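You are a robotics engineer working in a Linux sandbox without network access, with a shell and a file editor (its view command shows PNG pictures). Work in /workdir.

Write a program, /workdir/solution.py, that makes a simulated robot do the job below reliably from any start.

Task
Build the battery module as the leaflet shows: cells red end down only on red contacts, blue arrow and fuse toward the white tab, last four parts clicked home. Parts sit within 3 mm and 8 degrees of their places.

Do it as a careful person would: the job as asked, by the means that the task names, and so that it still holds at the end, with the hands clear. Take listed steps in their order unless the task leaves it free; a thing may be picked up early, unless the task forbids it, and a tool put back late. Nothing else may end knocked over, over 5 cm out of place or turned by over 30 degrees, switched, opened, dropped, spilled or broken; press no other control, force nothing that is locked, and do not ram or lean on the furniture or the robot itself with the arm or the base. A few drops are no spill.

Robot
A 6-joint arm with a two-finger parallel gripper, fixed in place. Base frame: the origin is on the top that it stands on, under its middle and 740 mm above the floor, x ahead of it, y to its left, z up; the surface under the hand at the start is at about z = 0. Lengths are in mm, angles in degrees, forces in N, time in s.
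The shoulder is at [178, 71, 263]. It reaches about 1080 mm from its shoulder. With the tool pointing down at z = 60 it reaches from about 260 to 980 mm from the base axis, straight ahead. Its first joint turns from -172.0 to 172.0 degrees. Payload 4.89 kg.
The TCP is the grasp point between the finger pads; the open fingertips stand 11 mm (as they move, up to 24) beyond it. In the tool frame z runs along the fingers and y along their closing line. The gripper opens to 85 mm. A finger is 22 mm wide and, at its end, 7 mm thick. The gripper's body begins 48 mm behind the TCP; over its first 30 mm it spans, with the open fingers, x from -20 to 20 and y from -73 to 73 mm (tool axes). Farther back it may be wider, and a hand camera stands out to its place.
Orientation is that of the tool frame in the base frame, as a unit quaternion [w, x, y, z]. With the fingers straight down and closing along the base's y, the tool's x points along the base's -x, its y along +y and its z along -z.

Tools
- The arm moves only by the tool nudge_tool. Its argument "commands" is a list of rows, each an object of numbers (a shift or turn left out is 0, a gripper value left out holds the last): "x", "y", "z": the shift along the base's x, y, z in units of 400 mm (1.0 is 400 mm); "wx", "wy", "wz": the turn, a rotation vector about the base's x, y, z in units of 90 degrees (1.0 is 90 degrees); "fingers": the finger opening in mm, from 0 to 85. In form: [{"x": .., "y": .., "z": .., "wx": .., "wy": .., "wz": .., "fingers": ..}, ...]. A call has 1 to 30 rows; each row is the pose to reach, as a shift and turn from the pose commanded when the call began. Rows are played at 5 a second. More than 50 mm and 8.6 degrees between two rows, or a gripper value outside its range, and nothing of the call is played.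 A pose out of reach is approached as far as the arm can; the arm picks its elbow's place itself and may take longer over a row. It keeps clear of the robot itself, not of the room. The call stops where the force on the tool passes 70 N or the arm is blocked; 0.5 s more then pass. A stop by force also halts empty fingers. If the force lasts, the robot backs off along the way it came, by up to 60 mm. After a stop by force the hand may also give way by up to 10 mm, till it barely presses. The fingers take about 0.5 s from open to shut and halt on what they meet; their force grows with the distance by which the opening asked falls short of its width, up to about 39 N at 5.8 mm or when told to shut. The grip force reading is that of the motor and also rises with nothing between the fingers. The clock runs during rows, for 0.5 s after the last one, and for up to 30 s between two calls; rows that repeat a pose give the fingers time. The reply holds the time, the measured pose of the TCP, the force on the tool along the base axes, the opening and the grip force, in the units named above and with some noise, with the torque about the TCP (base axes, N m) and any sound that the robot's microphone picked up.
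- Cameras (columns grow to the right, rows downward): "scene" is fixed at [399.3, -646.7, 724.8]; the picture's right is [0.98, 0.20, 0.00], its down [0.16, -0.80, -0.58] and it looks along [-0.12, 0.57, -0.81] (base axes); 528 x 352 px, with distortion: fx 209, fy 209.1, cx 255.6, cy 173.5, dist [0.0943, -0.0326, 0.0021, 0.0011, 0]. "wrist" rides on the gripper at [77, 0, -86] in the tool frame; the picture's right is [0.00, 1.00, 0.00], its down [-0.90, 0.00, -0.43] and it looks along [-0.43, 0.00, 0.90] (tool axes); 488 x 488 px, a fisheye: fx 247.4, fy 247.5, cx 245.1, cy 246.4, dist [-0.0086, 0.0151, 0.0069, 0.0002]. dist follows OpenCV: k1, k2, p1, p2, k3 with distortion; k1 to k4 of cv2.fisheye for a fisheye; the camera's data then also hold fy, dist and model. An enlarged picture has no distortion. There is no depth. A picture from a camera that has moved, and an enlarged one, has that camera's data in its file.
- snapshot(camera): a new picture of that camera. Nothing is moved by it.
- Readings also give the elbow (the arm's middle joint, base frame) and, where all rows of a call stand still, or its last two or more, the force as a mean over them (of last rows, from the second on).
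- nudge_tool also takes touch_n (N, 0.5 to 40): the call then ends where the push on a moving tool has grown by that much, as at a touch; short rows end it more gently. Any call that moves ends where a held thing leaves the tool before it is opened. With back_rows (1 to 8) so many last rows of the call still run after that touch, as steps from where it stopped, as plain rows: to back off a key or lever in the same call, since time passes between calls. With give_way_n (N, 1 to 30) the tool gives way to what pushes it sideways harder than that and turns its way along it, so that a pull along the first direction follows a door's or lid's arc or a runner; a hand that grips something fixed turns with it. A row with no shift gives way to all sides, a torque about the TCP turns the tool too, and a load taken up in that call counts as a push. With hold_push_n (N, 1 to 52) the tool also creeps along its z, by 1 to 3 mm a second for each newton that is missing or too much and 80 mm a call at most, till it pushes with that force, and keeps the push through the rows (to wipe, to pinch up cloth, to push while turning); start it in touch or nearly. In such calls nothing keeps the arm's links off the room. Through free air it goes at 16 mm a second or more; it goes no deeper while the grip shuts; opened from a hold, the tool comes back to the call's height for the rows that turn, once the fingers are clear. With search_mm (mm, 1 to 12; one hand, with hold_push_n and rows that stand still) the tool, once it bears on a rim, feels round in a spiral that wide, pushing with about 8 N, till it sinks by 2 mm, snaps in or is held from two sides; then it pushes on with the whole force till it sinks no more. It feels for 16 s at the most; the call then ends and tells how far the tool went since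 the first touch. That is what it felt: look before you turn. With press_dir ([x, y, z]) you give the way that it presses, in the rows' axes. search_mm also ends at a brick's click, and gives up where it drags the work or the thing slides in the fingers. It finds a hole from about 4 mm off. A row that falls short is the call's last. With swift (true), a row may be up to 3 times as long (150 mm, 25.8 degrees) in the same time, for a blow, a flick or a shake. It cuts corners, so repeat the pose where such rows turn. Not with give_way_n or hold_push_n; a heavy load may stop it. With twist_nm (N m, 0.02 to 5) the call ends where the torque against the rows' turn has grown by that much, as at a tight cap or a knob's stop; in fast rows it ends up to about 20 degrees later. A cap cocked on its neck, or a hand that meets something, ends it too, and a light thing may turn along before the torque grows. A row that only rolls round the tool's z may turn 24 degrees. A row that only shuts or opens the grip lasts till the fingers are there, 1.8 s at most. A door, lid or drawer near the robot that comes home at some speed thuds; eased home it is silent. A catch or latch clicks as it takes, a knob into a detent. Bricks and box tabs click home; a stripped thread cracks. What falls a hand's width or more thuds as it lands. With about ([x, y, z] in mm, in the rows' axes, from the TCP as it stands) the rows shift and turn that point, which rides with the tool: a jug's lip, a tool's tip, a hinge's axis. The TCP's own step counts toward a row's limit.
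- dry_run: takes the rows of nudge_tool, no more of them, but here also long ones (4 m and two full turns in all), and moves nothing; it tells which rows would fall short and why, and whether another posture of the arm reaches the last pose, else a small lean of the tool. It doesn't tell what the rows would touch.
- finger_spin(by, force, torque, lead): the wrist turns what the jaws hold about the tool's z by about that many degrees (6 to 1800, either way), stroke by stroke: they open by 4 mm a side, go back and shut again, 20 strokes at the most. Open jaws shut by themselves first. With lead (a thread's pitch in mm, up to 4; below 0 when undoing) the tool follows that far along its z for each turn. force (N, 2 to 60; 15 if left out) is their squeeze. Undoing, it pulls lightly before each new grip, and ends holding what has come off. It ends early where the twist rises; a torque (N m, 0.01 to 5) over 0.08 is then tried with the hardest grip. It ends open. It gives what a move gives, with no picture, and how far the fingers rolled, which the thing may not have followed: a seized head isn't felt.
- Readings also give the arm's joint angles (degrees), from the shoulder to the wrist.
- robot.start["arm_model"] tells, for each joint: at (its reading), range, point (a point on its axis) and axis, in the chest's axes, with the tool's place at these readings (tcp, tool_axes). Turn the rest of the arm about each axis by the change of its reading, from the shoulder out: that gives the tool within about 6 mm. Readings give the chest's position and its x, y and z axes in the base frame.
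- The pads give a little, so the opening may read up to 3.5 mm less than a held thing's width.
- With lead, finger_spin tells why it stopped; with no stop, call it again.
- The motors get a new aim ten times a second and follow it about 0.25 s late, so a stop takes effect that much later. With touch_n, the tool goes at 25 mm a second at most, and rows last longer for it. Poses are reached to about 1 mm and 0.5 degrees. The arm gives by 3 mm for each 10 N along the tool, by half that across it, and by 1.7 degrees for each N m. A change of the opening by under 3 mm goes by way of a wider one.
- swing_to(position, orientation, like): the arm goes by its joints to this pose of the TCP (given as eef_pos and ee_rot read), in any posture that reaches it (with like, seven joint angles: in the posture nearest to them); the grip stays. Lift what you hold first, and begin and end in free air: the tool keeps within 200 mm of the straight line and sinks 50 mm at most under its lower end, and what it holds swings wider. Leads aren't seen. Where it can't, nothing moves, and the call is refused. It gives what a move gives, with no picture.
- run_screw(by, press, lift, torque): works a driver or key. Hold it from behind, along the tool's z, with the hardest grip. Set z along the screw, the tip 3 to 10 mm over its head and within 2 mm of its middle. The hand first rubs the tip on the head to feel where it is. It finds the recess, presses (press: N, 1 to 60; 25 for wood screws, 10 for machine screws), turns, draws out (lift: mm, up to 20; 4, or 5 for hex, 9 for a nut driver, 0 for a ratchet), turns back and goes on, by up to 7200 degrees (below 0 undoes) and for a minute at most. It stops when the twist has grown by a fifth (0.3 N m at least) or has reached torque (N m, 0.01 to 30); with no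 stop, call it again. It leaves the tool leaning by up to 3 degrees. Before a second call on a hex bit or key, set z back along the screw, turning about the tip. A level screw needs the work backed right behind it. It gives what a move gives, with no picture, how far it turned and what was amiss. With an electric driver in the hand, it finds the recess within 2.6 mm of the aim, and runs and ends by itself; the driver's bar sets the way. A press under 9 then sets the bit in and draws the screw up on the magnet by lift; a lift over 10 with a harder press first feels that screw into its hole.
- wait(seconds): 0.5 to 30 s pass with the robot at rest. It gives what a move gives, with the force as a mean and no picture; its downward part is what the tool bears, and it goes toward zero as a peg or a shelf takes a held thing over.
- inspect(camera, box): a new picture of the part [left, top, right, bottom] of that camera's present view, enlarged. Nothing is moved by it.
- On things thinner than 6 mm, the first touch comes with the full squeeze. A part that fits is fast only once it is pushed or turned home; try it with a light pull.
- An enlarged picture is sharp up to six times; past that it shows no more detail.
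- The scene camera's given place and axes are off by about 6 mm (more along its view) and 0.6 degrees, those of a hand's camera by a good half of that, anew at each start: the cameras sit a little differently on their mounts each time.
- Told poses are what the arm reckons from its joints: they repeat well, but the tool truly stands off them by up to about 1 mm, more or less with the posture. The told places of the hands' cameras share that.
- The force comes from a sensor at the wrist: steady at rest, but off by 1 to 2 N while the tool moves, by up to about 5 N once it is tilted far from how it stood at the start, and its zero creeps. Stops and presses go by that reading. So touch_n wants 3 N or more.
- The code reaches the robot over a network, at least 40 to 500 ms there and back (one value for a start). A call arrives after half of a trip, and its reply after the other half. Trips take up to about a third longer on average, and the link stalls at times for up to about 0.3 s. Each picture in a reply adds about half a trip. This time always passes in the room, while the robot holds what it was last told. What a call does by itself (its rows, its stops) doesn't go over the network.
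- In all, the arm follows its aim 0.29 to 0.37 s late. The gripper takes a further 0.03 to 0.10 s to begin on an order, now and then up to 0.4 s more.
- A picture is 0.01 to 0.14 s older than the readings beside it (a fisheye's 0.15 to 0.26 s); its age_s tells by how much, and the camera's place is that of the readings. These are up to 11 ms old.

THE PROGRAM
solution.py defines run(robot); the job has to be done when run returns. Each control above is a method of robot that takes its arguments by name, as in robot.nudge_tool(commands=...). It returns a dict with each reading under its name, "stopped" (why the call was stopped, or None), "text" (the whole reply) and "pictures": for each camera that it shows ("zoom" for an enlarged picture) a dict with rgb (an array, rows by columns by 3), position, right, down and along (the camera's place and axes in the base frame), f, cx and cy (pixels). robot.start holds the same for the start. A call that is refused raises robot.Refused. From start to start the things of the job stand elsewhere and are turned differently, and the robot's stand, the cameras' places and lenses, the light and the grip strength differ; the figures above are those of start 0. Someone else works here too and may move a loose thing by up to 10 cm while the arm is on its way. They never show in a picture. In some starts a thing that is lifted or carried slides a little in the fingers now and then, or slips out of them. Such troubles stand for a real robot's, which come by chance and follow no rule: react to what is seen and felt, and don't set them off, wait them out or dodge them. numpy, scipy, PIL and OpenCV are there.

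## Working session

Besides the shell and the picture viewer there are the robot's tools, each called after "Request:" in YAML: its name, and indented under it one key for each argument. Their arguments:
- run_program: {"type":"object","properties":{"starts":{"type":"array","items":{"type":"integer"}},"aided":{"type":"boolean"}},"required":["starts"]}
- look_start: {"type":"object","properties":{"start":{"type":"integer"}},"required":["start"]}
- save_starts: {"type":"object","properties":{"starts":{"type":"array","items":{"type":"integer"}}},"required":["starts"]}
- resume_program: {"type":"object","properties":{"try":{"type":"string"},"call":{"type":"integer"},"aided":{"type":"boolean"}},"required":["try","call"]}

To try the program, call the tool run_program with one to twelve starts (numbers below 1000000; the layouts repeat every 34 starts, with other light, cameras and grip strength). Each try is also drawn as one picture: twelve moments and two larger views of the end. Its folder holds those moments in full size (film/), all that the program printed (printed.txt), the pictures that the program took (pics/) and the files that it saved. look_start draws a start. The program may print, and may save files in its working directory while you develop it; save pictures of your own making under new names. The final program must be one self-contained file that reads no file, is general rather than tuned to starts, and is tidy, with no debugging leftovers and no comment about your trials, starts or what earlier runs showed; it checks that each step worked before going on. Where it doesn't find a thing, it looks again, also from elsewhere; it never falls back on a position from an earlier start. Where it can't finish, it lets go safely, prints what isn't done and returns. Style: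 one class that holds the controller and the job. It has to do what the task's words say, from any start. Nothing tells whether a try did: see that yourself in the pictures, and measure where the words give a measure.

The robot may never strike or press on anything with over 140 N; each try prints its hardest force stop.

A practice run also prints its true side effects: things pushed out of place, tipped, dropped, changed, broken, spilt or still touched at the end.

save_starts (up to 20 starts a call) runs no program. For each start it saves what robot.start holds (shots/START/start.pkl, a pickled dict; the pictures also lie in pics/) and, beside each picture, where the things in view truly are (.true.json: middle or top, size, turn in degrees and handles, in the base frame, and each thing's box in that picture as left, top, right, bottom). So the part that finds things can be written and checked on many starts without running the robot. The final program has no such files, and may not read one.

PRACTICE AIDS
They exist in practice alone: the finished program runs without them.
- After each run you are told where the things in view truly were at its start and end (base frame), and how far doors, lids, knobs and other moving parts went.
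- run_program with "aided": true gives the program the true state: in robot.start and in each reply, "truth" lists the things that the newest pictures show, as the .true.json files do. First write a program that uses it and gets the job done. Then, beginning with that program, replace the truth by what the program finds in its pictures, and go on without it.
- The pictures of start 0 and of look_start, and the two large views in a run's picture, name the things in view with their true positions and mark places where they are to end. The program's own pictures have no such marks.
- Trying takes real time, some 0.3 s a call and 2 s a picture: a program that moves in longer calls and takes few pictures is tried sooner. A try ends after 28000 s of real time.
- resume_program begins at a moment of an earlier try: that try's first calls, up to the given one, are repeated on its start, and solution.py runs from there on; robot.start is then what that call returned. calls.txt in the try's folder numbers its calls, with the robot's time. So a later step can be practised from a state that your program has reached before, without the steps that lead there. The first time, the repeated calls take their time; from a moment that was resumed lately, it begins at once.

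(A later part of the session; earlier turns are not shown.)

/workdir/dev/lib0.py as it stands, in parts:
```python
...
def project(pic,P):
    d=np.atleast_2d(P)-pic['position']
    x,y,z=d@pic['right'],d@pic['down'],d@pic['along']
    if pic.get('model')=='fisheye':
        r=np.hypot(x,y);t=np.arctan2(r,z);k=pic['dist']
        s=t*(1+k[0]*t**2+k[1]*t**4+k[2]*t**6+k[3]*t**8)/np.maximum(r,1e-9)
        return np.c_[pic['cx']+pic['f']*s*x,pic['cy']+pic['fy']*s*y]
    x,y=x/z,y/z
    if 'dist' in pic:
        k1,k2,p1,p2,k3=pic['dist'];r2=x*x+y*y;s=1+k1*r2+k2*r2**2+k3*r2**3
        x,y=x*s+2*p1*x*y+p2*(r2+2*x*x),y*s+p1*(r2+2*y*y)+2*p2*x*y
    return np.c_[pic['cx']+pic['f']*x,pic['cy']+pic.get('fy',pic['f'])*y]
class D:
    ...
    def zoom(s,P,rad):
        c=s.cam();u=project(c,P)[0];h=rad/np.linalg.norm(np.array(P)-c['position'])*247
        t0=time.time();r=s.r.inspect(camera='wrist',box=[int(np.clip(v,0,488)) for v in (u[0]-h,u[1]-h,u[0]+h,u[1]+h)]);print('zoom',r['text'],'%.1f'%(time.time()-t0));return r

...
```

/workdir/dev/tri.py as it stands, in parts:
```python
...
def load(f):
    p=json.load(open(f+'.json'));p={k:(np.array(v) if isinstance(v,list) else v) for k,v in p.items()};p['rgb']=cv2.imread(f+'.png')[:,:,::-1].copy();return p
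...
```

View /workdir/dev/m.png

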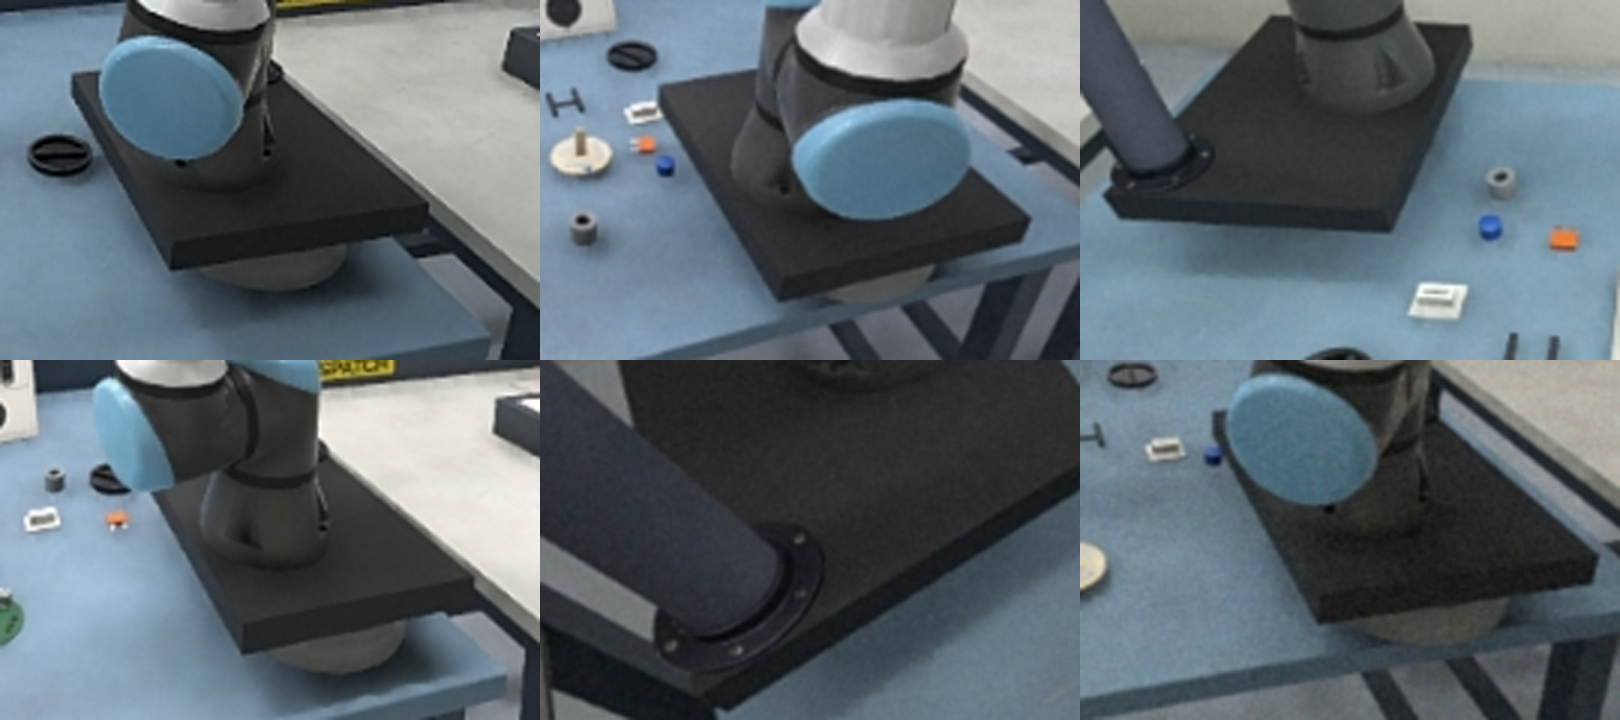

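```bash
cd /workdir; cat > dev/p1_geo.py <<'E'
"""Builds the battery module of the leaflet with one arm and its hand camera.

Lengths are in mm, angles in degrees.  A pose is a 4 x 4 matrix.  A part's own frame has its
origin under its middle, z up and x toward the white tab, as the part sits in the module.
"""
import itertools
from types import SimpleNamespace as Record

import cv2
import numpy as np
from scipy import ndimage
from scipy.spatial.transform import Rotation


# ---------------------------------------------------------------- poses

def shift(x=0.0, y=0.0, z=0.0):
    pose = np.eye(4)
    pose[:3, 3] = x, y, z
    return pose


def turn(x=0.0, y=0.0, z=0.0):
    """The pose of a rotation vector."""
    pose = np.eye(4)
    pose[:3, :3] = cv2.Rodrigues(np.radians([x, y, z]))[0]
    return pose


def rotation_vector(pose):
    return Rotation.from_matrix(pose[:3, :3]).as_rotvec(degrees=True)


def inverse(pose):
    back = np.eye(4)
    back[:3, :3] = pose[:3, :3].T
    back[:3, 3] = -pose[:3, :3].T @ pose[:3, 3]
    return back


def carry(pose, points):
    return np.asarray(points, float) @ pose[:3, :3].T + pose[:3, 3]


def unit(vectors):
    return vectors / np.maximum(np.linalg.norm(vectors, axis=-1, keepdims=True), 1e-9)


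def bearing(vector):
    return float(np.degrees(np.arctan2(vector[1], vector[0])))


def wrap(angle):
    return (angle + 180.0) % 360.0 - 180.0


def polar(radius, angle):
    return radius * np.array([np.cos(np.radians(angle)), np.sin(np.radians(angle))])


def standing(x, y, z=0.0, yaw=0.0):
    return shift(x, y, z) @ turn(z=yaw)


def hand(x, y, z, yaw, lean=0.0):
    """A tool pose whose camera faces along yaw; a lean above 0 lowers the camera's side."""
    return standing(x, y, z, yaw) @ turn(y=180.0 - lean)


def spot(pose):
    return pose[:3, 3].copy()


def apart(a, b):
    """The distance between two poses, seen from above."""
    return float(np.linalg.norm(a[:2, 3] - b[:2, 3]))


def tilt(pose):
    return float(np.degrees(np.arccos(np.clip(pose[2, 2], -1.0, 1.0))))


def upright(pose):
    """The pose with its z set plumb by the least turn."""
    axis = unit(np.cross(pose[:3, 2], [0.0, 0.0, 1.0]))
    level = turn(*(axis * tilt(pose))) @ pose
    level[:3, 3] = pose[:3, 3]
    return level

E
cat > dev/p3_fit.py <<'E'

# ---------------------------------------------------------------- pictures

def camera_pose(picture):
    axes = np.column_stack([picture["right"], picture["down"], picture["along"]])
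    pose = shift(*picture["position"])
    pose[:3, :3] = Rotation.from_matrix(axes).as_matrix()
    return pose


def make_view(picture, mount_error=np.eye(4)):
    return Record(rgb=np.asarray(picture["rgb"]), pose=camera_pose(picture) @ mount_error,
                  focal=np.array([picture["f"], picture.get("fy", picture["f"])]),
                  centre=np.array([picture["cx"], picture["cy"]]),
                  dist=picture.get("dist"), fisheye=picture.get("model") == "fisheye", slopes={})


def to_pixels(view, points):
    """Pixels of points given in the camera's own frame."""
    side, depth = points[..., :2], points[..., 2:]
    if view.fisheye:
        off = np.linalg.norm(side, axis=-1, keepdims=True)
        angle = np.arctan2(off, depth)
        flat = side / np.maximum(off, 1e-9) * angle * np.polyval([*view.dist[::-1], 1.0], angle ** 2)
    else:
        flat = side / np.maximum(depth, 1e-3)
        if view.dist is not None:
            square = np.sum(flat ** 2, axis=-1, keepdims=True)
            flat = flat * (1.0 + view.dist[0] * np.minimum(square, 2.0) + view.dist[1] * np.minimum(square, 2.0) ** 2)
    return flat * view.focal + view.centre


def project(view, points):
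    return to_pixels(view, carry(inverse(view.pose), points))


def sample(image, pixels):
    """The image's values at the pixels; zero outside of it."""
    flat = np.clip(pixels, -9.0, 9999.0).reshape(-1, 2).astype(np.float32)
    grid = np.zeros((-(-len(flat) // 1000) * 1000, 2), np.float32)
    grid[:len(flat)] = flat
    values = cv2.remap(image, grid.reshape(-1, 1000, 2), None, cv2.INTER_LINEAR)
    return values.reshape(len(grid), -1)[:len(flat)].reshape(pixels.shape[:-1] + image.shape[2:])


def within(view, pixels, margin=3):
    return np.all((pixels > margin) & (pixels < np.array(view.rgb.shape[1::-1]) - 1 - margin), axis=-1)


def slopes(view, blur):
    """The colour structure tensor (xx, xy, yy) of a picture, blurred by so many pixels."""
    blur = round(max(blur, 1.3) * 2) / 2
    if blur not in view.slopes:
        rgb = (view.rgb.astype(np.float32) / 255.0) ** 0.75
        colours = np.dstack([rgb.mean(axis=2), rgb[..., 0] - rgb[..., 1], rgb[..., 2] - rgb[..., 1]])
        colours = cv2.GaussianBlur(colours, (0, 0), blur) * (2.5 * np.hypot(blur, 1.0) / 8.0)
        dx, dy = cv2.Sobel(colours, cv2.CV_32F, 1, 0), cv2.Sobel(colours, cv2.CV_32F, 0, 1)
        view.slopes[blur] = np.dstack([(dx * dx).sum(2), (dx * dy).sum(2), (dy * dy).sum(2)]).astype(np.float32)
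    return view.slopes[blur]


def contrast(tensor, pixels, normals):
    """The size of the colour step across the given normals, less the step along them."""
    t = sample(tensor, pixels)
    x, y = normals[..., 0], normals[..., 1]
    return np.sqrt(np.maximum((t[..., 0] - t[..., 2]) * (x * x - y * y) + 4 * t[..., 1] * x * y, 0.0))


# ---------------------------------------------------------------- fitting shapes to edges

def blocked(solid, points, eye):
    """Whether the convex solid lies between each point and the eye."""
    start, end = points @ solid.normals.T - solid.offsets + 0.15, solid.normals @ eye - solid.offsets + 0.15
    with np.errstate(divide="ignore", invalid="ignore"):
        cut = start / (start - end)
    enter = np.where(start > 0, np.where(end < 0, cut, np.inf), 0.0).max(axis=1)
    leave = np.where((start <= 0) & (end > 0), cut, 1.0).min(axis=1)
    return enter < leave


def along_lines(starts, ends, spacing):
    counts = np.maximum(np.round(np.linalg.norm(ends - starts, axis=1) / spacing), 1).astype(int)
    line = np.repeat(np.arange(len(starts)), counts)
    share = np.concatenate([(np.arange(n) + 0.5) / n for n in counts])[:, None]
    return starts[line] + share * (ends - starts)[line], unit(ends - starts)[line]


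def visible_edges(shape, eye, screens=()):
    """Points and directions on the shape's edges that the eye sees, all in the shape's frame.

    screens are (pose, solids) of other things that may hide them.
    """
    starts, ends = [], []
    for solid in shape.solids:
        if solid.drawn:
            facing = solid.normals @ eye > solid.offsets
            sides, top, bottom = facing[:-2], facing[-2], facing[-1]
            corners = sides != np.roll(sides, 1) if solid.round else sides | np.roll(sides, 1)
            for ring, shown in ((solid.upper, sides | top), (solid.lower, sides | bottom)):
                starts.append(ring[shown])
                ends.append(np.roll(ring, -1, axis=0)[shown])
            if solid.upper[0, 2] - solid.lower[0, 2] > 4:
                starts.append(solid.lower[corners])
                ends.append(solid.upper[corners])
    for mark in shape.marks:
        starts.append(mark)
        ends.append(np.roll(mark, -1, axis=0))
    points, directions = along_lines(np.vstack(starts), np.vstack(ends), shape.spacing)
    seen = np.ones(len(points), bool)
    for pose, solids in ((np.eye(4), shape.solids), *screens):
        back = inverse(pose)
        for solid in solids:
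            seen &= ~blocked(solid, carry(back, points), carry(back, eye))
    return points[seen], directions[seen]


def outline(view, shape, pose, screens=()):
    """The shape's edge points in a picture: in its frame, as pixels, their normals, and pixels per mm."""
    back = inverse(pose)
    points, directions = visible_edges(shape, carry(back, spot(view.pose)), [(back @ p, s) for p, s in screens])
    pixels = project(view, carry(pose, points))
    run = project(view, carry(pose, points + 0.1 * directions)) - pixels
    scale = view.focal[0] / np.linalg.norm(carry(pose, [0, 0, shape.height / 2]) - spot(view.pose))
    keep = within(view, pixels) & (np.linalg.norm(run, axis=1) > 0.02 * scale)
    return points[keep], pixels[keep], unit(run[keep])[:, ::-1] * [1, -1], scale


def nearest_edges(view, pixels, normals, reach, blur):
    """How far along each normal the best edge lies, in pixels, and how clear it is (0 to 1)."""
    steps = np.linspace(-reach, reach, 21)
    profile = contrast(slopes(view, blur), pixels[:, None] + steps[:, None] * normals[:, None], normals[:, None])
    inner = profile[:, 1:-1]
    peaks = (inner >= profile[:, :-2]) & (inner > profile[:, 2:])
    merit = peaks * inner / (inner + 0.08) * np.exp(-(steps[1:-1] / reach) ** 2)
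    best, rows = merit.argmax(axis=1) + 1, np.arange(len(pixels))
    low, mid, high = (profile[rows, best + k] for k in (-1, 0, 1))
    fine = np.clip(0.5 * (high - low) / np.maximum(2 * mid - low - high, 1e-6), -0.5, 0.5)
    return steps[best] + fine * (steps[1] - steps[0]), peaks[rows, best - 1] * mid ** 2 / (mid ** 2 + 0.04 ** 2)


def align(views, shape, arrange, spread, reaches, screens=()):
    """Least squares of the shape's edges over some numbers that are zero give or take spread.

    arrange(numbers) gives the shape's pose and the cameras' poses.  Returns the numbers and the
    share of the edge points that have an edge of the picture on them.
    """
    spread = np.asarray(spread, float)
    free, numbers, support = np.flatnonzero(spread), np.zeros(len(spread)), 0.0
    for reach in reaches:
        pose, cameras = arrange(numbers)
        targets = []
        for view, camera in zip(views, cameras):
            moved = Record(**{**vars(view), "pose": camera})
            points, pixels, normals, scale = outline(moved, shape, pose, [*screens, *getattr(view, "screens", ())])
            if len(points) < 8:
                return numbers, 0.0
            offset, clear = nearest_edges(view, pixels, normals, max(reach * scale, 3.0), 0.15 * reach * scale)
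            targets.append((view, points, pixels + offset[:, None] * normals, normals / scale, clear))

        def misses(trial):
            pose, cameras = arrange(trial)
            return np.concatenate([np.sum((to_pixels(view, carry(inverse(camera) @ pose, points)) - goal) * normals, 1)
                                   for (view, points, goal, normals, _), camera in zip(targets, cameras)])

        clear = np.concatenate([target[4] for target in targets])
        miss = misses(numbers)
        jacobian = np.column_stack([(misses(numbers + 0.01 * np.eye(len(spread))[k]) - miss) / 0.01 for k in free])
        step, prior = np.zeros(len(free)), np.diag(spread[free] ** -2.0)
        for width in (0.6, 0.4, 0.25, 0.2):
            weight = clear / (1 + ((miss + jacobian @ step) / (width * reach)) ** 2) ** 2 / (0.25 + 0.25 * reach) ** 2
            weighted = jacobian.T * weight
            step = -np.linalg.solve(weighted @ jacobian + prior, weighted @ miss + prior @ numbers[free])
        numbers[free] += step
        support = float(np.mean(clear * (np.abs(miss + jacobian @ step) < 0.45)))
    return numbers, support


def fit(views, shape, guess, spread, frame=None, reaches=(3, 2, 1.2, 0.8, 0.8), screens=()):
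    """The pose near the guess that suits the edges best, and its support.

    spread says how far the shape may be shifted and turned along and about the frame's axes.
    """
    frame = shift(*spot(guess)) if frame is None else frame
    held = inverse(frame) @ guess
    cameras = [view.pose for view in views]

    def arrange(numbers):
        return frame @ shift(*numbers[:3]) @ turn(*numbers[3:]) @ held, cameras

    numbers, support = align(views, shape, arrange, spread, reaches, screens)
    return arrange(numbers)[0], support


def scan(views, shape, poses, span, step, screens=()):
    """The best of the poses, each tried on a level grid of shifts."""
    ticks = np.arange(-span, span + step / 2, step)
    shifts = np.array([(x, y, 0.0) for x in ticks for y in ticks])
    best = (-1.0, poses[0])
    for pose in poses:
        score = np.zeros(len(shifts))
        for view in views:
            points, _, normals, scale = outline(view, shape, pose, [*screens, *getattr(view, "screens", ())])
            if len(points):
                pixels = project(view, carry(pose, points) + shifts[:, None])
                size = contrast(slopes(view, 0.6 * step * scale), pixels, normals)
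                score += np.mean(size / (size + 0.1), axis=1)
        if score.max() > best[0]:
            best = (score.max(), shift(*shifts[score.argmax()]) @ pose)
    return best[1]

E
cat > dev/p2_shapes.py <<'E'

# ---------------------------------------------------------------- the parts, as convex solids and flat marks

def circle(radius, z, at=(0, 0), corners=36):
    return np.array([[*(polar(radius, a) + at), z] for a in np.linspace(0, 360, corners, endpoint=False)])


def rectangle(x0, x1, y0, y1, z):
    return np.array([[x0, y0, z], [x1, y0, z], [x1, y1, z], [x0, y1, z]], float)


def prism(lower, top, drawn=True):
    sides = unit(np.roll(lower, -1, axis=0) - lower)[:, [1, 0, 2]] * [1, -1, 0]
    return Record(lower=lower, upper=lower * [1, 1, 0] + [0, 0, top], round=len(lower) > 4, drawn=drawn,
                  normals=np.vstack([sides, [0, 0, 1], [0, 0, -1]]),
                  offsets=np.append(np.sum(sides * lower, axis=1), [top, -lower[0, 2]]))


def disc(radius, z0, z1, at=(0, 0), drawn=True):
    return prism(circle(radius, z0, at, 36 if radius > 6 else 10), z1, drawn)


def block(x0, x1, y0, y1, z0, z1, drawn=True):
    return prism(rectangle(x0, x1, y0, y1, z0), z1, drawn)


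def shape_of(solids, marks=(), spacing=2.0):
    return Record(solids=solids, marks=marks, spacing=spacing, height=max(s.upper[0, 2] for s in solids))

E
cat > dev/env.py <<'E'
import json,pickle,glob,sys,time
for _f in ('p1_geo','p2_shapes','p3_fit'): exec(open(f'/workdir/dev/{_f}.py').read())
np.set_printoptions(precision=2,suppress=True,linewidth=160)
def loadpic(f):
    f=f[:-4] if f.endswith('.png') else f
    p=json.load(open(f+'.json'));p['rgb']=cv2.imread(f+'.png')[:,:,::-1].copy();return p
def draw(view,shape,pose,screens=(),img=None,col=(255,255,0)):
    a=view.rgb.copy() if img is None else img
    _,px,_,_=outline(view,shape,pose,[*screens,*getattr(view,'screens',())])
    for u in px: cv2.circle(a,(int(round(u[0]*16)),int(round(u[1]*16))),12,col,-1,cv2.LINE_AA,4)
    return a
def sheet(ims,n,out='/workdir/dev/m.png',scale=1):
    H=max(i.shape[0] for i in ims);W=max(i.shape[1] for i in ims);o=[]
    for i in ims:
        c=np.zeros((H,W,3),np.uint8);c[:i.shape[0],:i.shape[1]]=i;o.append(c)
    while len(o)%n:o.append(o[0]*0)
    a=np.vstack([np.hstack(o[k:k+n]) for k in range(0,len(o),n)])
    if scale!=1:a=cv2.resize(a,None,fx=scale,fy=scale,interpolation=cv2.INTER_AREA)
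    cv2.imwrite(out,a[:,:,::-1])
def rectify(view,pose,half,ppm=5):
    t=np.arange(-half*ppm,half*ppm+1)/ppm;X,Y=np.meshgrid(t,-t)
    return sample(view.rgb,project(view,carry(pose,np.dstack([X,Y,0*X]))))
def grid(a,half,ppm,step=10):
    a=a.copy()
    for k in range(-int(half//step)*step,int(half)+1,step):
        q=int(round((k+half)*ppm));a[q,::4]=(255,255,0) if k else (255,0,255);a[::4,q]=(255,255,0) if k else (255,0,255)
    return a
E
cat > /tmp/a.py <<'E'
exec(open('/workdir/dev/env.py').read())
pics=[loadpic(f) for f in sorted(glob.glob('/workdir/runs/007_start0/pics/*zoom.png'))[:6]]+[loadpic(f) for f in sorted(glob.glob('/workdir/runs/005_start0/pics/*zoom.png'))[:2]]
pics.append(loadpic('/workdir/runs/007_start0/pics/078_zoom.png'));pics.pop()
V=[make_view(p) for p in pics]
def base(zc=16.5,pitch=27,rc=10.5):
    so=[disc(43,8,zc,drawn=False)]+[disc(4.7,zc,35,polar(36,30+60*k),False) for k in range(6)]+[disc(2,zc,32,polar(15.6,30+60*k),False) for k in range(6)]
    return shape_of(so,[circle(rc,zc)]+[circle(rc,zc,polar(pitch,60*k)) for k in range(6)])
T=standing(450,-259.5,0,90)
for pitch,rc in ((27,10.5),(27,10),(26.8,10.5),(27.2,10.5),(27,11)):
    S=base(16.5,pitch,rc)
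    def arrange(n):
        E=shift(*n[:3])@turn(*n[3:6]);return shift(n[6],n[7],0)@T@turn(z=n[8]),[v.pose@E for v in V]
    t=time.time();n,s=align(V,S,arrange,[4,4,4,.6,.6,.6,9,9,5],(5,4,3,2,1.2,.8,.8));print(pitch,rc,n,s,time.time()-t)
    if (pitch,rc)==(27,10.5):
        E=shift(*n[:3])@turn(*n[3:6]);P=arrange(n)[0];np.save('/workdir/dev/E0.npy',E)
        W=[make_view(p,E) for p in pics]
        sheet([draw(W[0],S,P),draw(W[1],S,P),draw(W[6],S,P)]+[grid(rectify(W[6],P@shift(z=z),48),48,5) for z in (16.5,22,36)],3)
E
python3 /tmp/a.py
```

```text
Traceback (most recent call last):
  File "/tmp/a.py", line 13, in <module>
    t=time.time();n,s=align(V,S,arrange,[4,4,4,.6,.6,.6,9,9,5],(5,4,3,2,1.2,.8,.8));print(pitch,rc,n,s,time.time()-t)
                      ~~~~~^^^^^^^^^^^^^^^^^^^^^^^^^^^^^^^^^^^^^^^^^^^^^^^^^^^^^^^^
  File "<string>", line 157, in align
  File "<string>", line 131, in nearest_edges
  File "<string>", line 57, in slopes
cv2.error: OpenCV(4.12.0) /io/opencv/modules/imgproc/src/filter.simd.hpp:3096: error: (-213:The function/feature is not implemented) Unsupported combination of buffer format (=22), and destination format (=21) in function 'getLinearColumnFilter'
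```

View /workdir/dev/m.png

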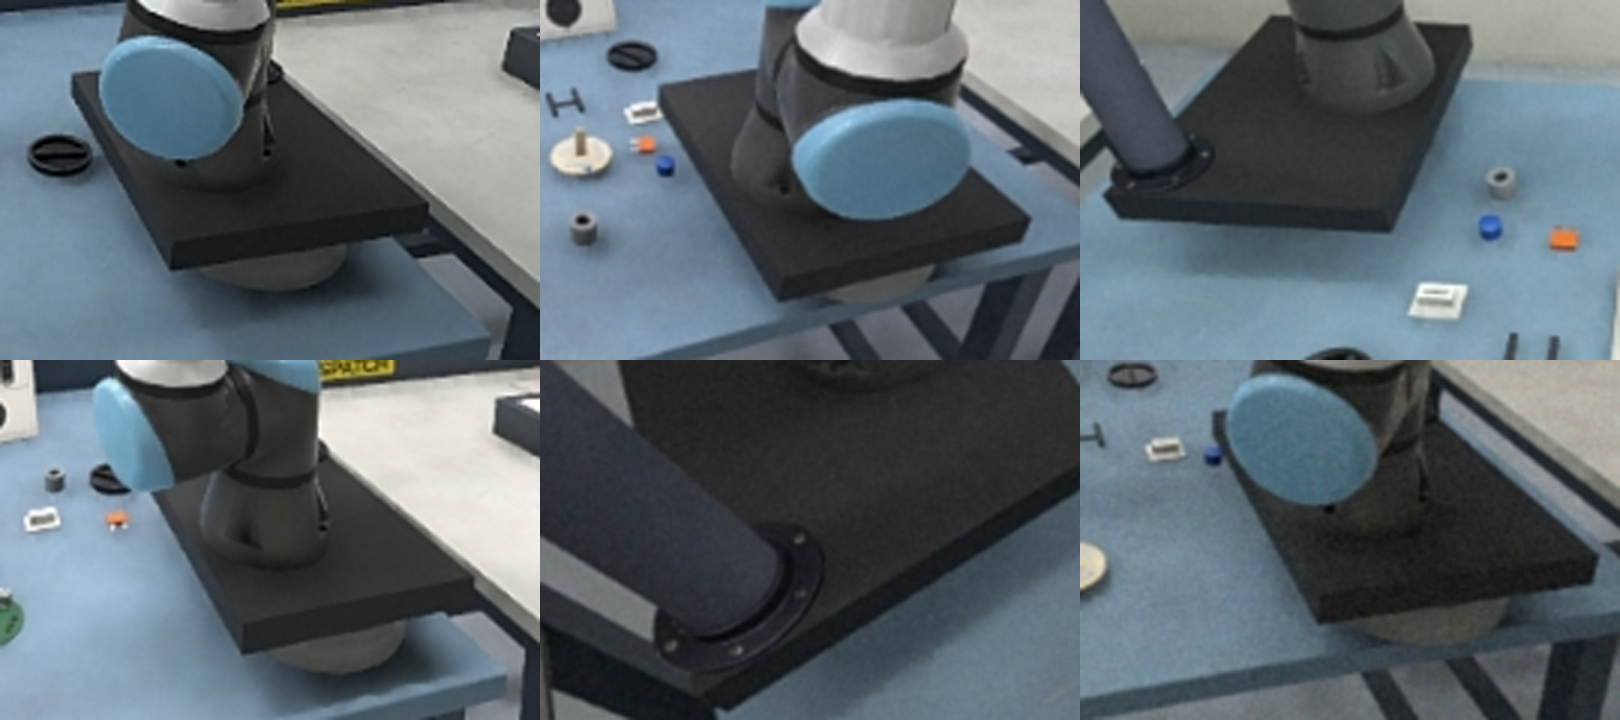

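```bash
cd /workdir; sed -i 's|\* (2.5 \* np.hypot(blur, 1.0) / 8.0)|* float(2.5 * np.hypot(blur, 1.0) / 8.0)|' dev/p3_fit.py; python3 /tmp/a.py && echo ok
```

```text
27 10.5 [-0.21 -1.87  5.65 -0.12 -0.01  0.08 -0.49  0.46 -0.1 ] 0.9742927695964769 1.339111328125
27 10 [-0.21 -2.23  7.47 -0.18  0.03  0.14 -0.23  0.41 -0.17] 0.5073159444905821 0.30278706550598145
26.8 10.5 [-0.26 -1.62  6.19 -0.05  0.01  0.09 -0.5   0.46 -0.09] 0.9382021355099508 0.3626821041107178
27.2 10.5 [-0.33 -1.99  5.18 -0.15  0.02  0.09 -0.51  0.46 -0.09] 0.9661310967039614 0.21328210830688477
27 11 [-0.6  -0.44  4.3   0.22  0.1   0.13 -0.43  0.41 -0.08] 0.5765884567224422 0.20408391952514648
ok
```

View /workdir/dev/m.png

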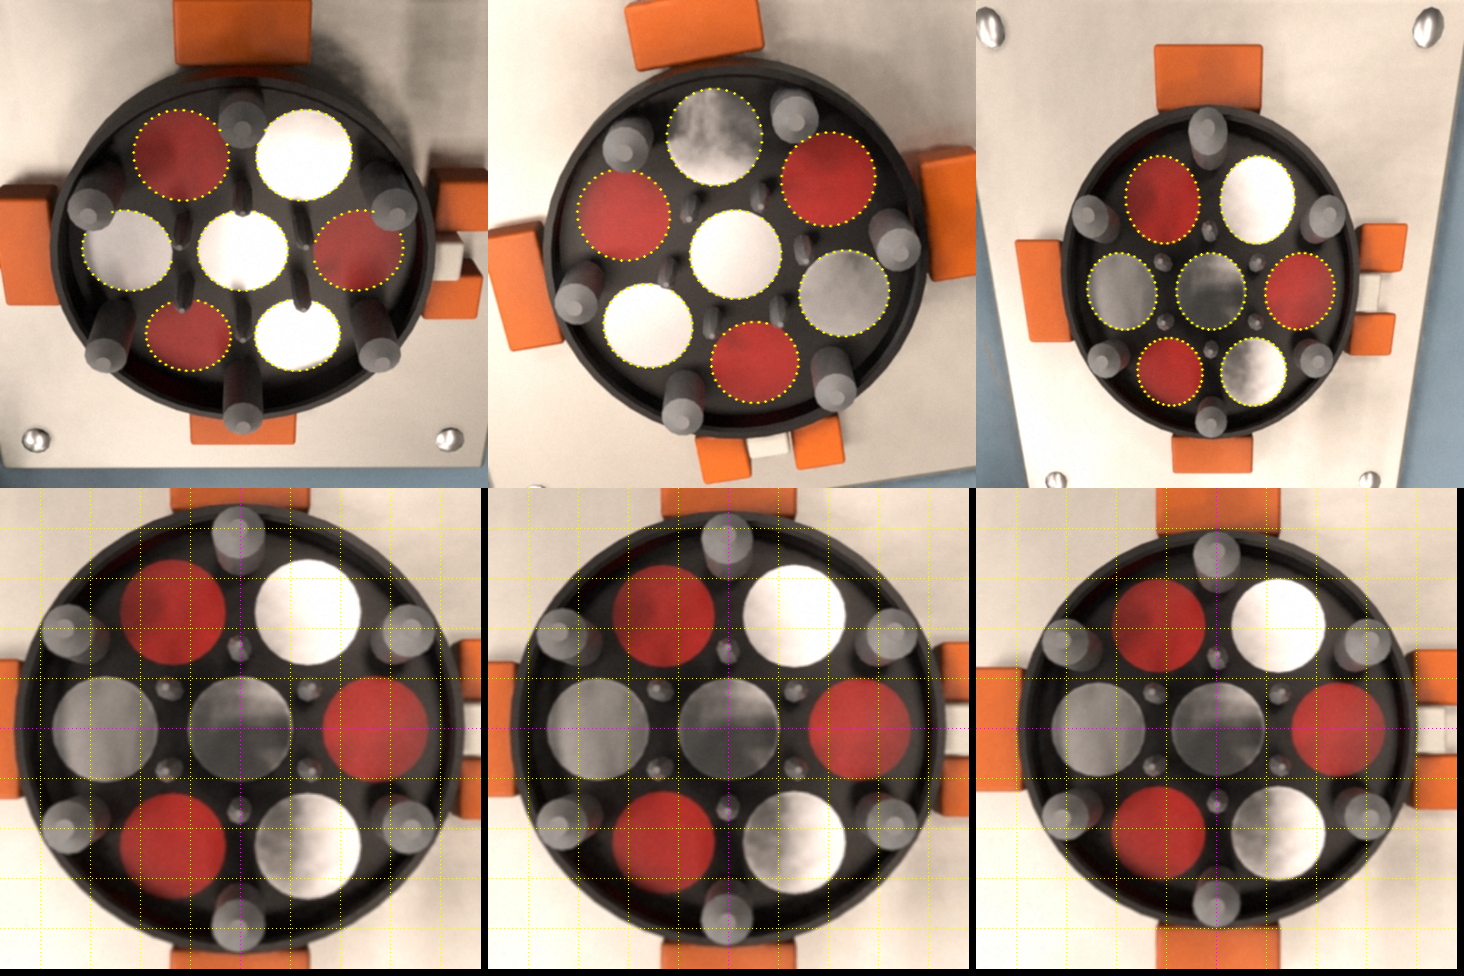

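```bash
cd /workdir; cat > /tmp/a.py <<'E'
exec(open('/workdir/dev/env.py').read())
E=np.load('/workdir/dev/E0.npy')
L=lambda r,n:make_view(loadpic(f'/workdir/runs/{r}/pics/{n:03d}_zoom'),E)
def tri(*a):
    A=np.zeros((3,3));b=np.zeros(3)
    for v,u in a:
        d=v.pose[:3,:3]@unit(np.array([*((np.array(u)%488-v.centre)/v.focal),1]));M=np.eye(3)-np.outer(d,d);A+=M;b+=M@spot(v.pose)
    return np.linalg.solve(A,b)
def show(name,T,a,b,pts):
    print(name,'; '.join(f'{k} {carry(inverse(T),tri((a,u),(b,v))).round(1)}' for k,(u,v) in pts.items()))
r='005_start0'
show('base',standing(449.5,-259,0,90),L(r,4),L(r,7),dict(c=((235,289),(720,223)),post=((231,129),(718,149)),post2=((234,423),(720,378)),post3=((110,215),(589,212)),pin=((234,228),(719,208)),pin2=((235,351),(720,310)),screw=((80,480),(533,370)),orangeTL=((180,45),(661,55)),rimL=((87,275),(553,225)),tab=((403,275),(912,225))))
show('bus',standing(288,-94,0,-155),L(r,11),L(r,14),dict(tip=((171,586),(651,571)),b2=((162,645),(641,627)),b3=((217,614),(703,597)),s1=((347,633),(845,616)),post1=((206,764),(690,811)),post2=((290,767),(781,818))))
r='006_start0'
show('sleeve',np.eye(4),L(r,2),L(r,4),dict(c=((253,246),(743,330))))
show('board',standing(302.5,-393,0,17),L(r,7),L(r,9),dict(h1=((1190,269),(1674,214)),h2=((1249,251),(1744,198)),h3=((1260,290),(1753,231)),h4=((1201,310),(1686,249)),f1=((1180,381),(1662,353)),f2=((1320,341),(1820,318)),f3=((1333,399),(1836,363)),f4=((1195,440),(1679,400)),s1=((1200,404),(1685,369)),s2=((1310,372),(1811,340)),s3=((1313,383),(1813,349)),s4=((1203,416),(1688,378)),k1=((1116,128),(1596,153)),k2=((1244,83),(1736,122)),k3=((1261,160),(1753,177)),k4=((1138,206),(1619,211))))
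show('fuse',standing(273,-219,0,38),L(r,21),L(r,23),dict(a=((146,1279),(657,1264)),b=((326,1122),(798,1106)),c=((420,1267),(873,1249)),d=((245,1412),(737,1385)),t1=((93,1189),(615,1185)),t2=((139,1146),(652,1144)),t3=((204,1086),(702,1084)),t4=((254,1041),(742,1038))))
show('lid',standing(168,-379,0,6),L(r,25),L(r,28),dict(a=((1280,1083),(1772,1096)),b=((1302,1093),(1795,1103)),c=((1157,1396),(1636,1354)),d=((1178,1403),(1659,1360))))
show('block',standing(195,-245,0,0),L(r,30),L(r,32),dict(a=((137,168),(642,128)),c=((298,400),(775,362)),s1=((146,231),(653,192)),s3=((292,346),(771,309)),p1=((144,74),(653,81)),p3=((290,471),(769,471))))
show('cell',np.eye(4),L(r,35),L(r,37),dict(c=((1222,281),(1710,361))))
show('case',np.eye(4),L(r,46),L(r,48),dict(t=((1222,657),(1710,685)),b=((1222,913),(1710,881))))
G=lambda v,T,h,ppm:grid(rectify(v,T,h,ppm),h,ppm)
sheet([G(L('005_start0',11),standing(288,-94,10,-155),48,5),G(L(r,7),standing(302.5,-393,3,17),48,5),G(L(r,25),standing(168,-379,14,6),48,5),G(L(r,28),standing(168,-379,3,6),48,5),G(L(r,2),standing(379,-119,26,0),24,10),G(L(r,21),standing(273,-219,9,38),24,10)],3)
E
python3 /tmp/a.py
```

```text
base c [ 0.   0.7 17.1]; post [-0.  35.7 33.5]; post2 [ -0.2 -35.6  35.2]; post3 [-31.2  17.9  33.7]; pin [ 0.1 15.4 29.1]; pin2 [  0.1 -15.6  31.3]; screw [-57.9 -62.4   9.2]; orangeTL [-12.8  54.6  23.5]; rimL [-42.7   4.5  22.2]; tab [49.2  4.3 22.2]
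bus tip [39.5 -1.3  9.9]; b2 [30.6  5.7 10.4]; b3 [30.6 -8.3  9.9]; s1 [ 14.9 -33.1  10.7]; post1 [ 3.6  5.8 49.4]; post2 [-3.6 -8.4 51.4]
sleeve c [ 377.8 -117.5   26.1]
board h1 [-4.3 -5.9  3. ]; h2 [-3.8  8.8  2.8]; h3 [4.8 8.7 2.5]; h4 [ 4.9 -6.2  2.7]; f1 [ 17.4 -14.9  18.3]; f2 [18.5 18.  18. ]; f3 [32.1 18.1 16.4]; f4 [ 31.5 -15.9  16.9]; s1 [ 23.8 -12.1  17. ]; s2 [24.6 14.5 16.4]; s3 [27.2 14.5 16.3]; s4 [ 26.8 -12.4  16.5]; k1 [-31.7 -11.3  20.4]; k2 [-30.9  14.8  21.5]; k3 [-18.2  14.5  20.1]; k4 [-18.1 -11.8  19.3]
fuse a [ -3.8 -12.5   8.4]; b [-3.6 15.7  9.3]; c [16.5 15.6  9.3]; d [ 16.5 -12.2  10.7]; t1 [-15.8 -11.2   5.9]; t2 [-15.8  -3.6   5.6]; t3 [-15.8   6.7   5.7]; t4 [-15.7  14.3   6. ]
lid a [-2.8 37.  13.7]; b [ 2.2 37.3 13.4]; c [ -2.9 -35.5  13.5]; d [  2.7 -35.   13.4]
block a [-18.5   8.9  17.6]; c [18.2 -6.6 18.1]; s1 [-13.4   2.5  17.9]; s3 [13.4 -0.2 17.8]; p1 [-24.7  21.    3.2]; p3 [ 25.  -18.7   1.4]
cell c [ 425.9 -374.3   65. ]
case t [ 541.7 -447.   136. ]; b [ 627.2 -447.6  135.2]
```

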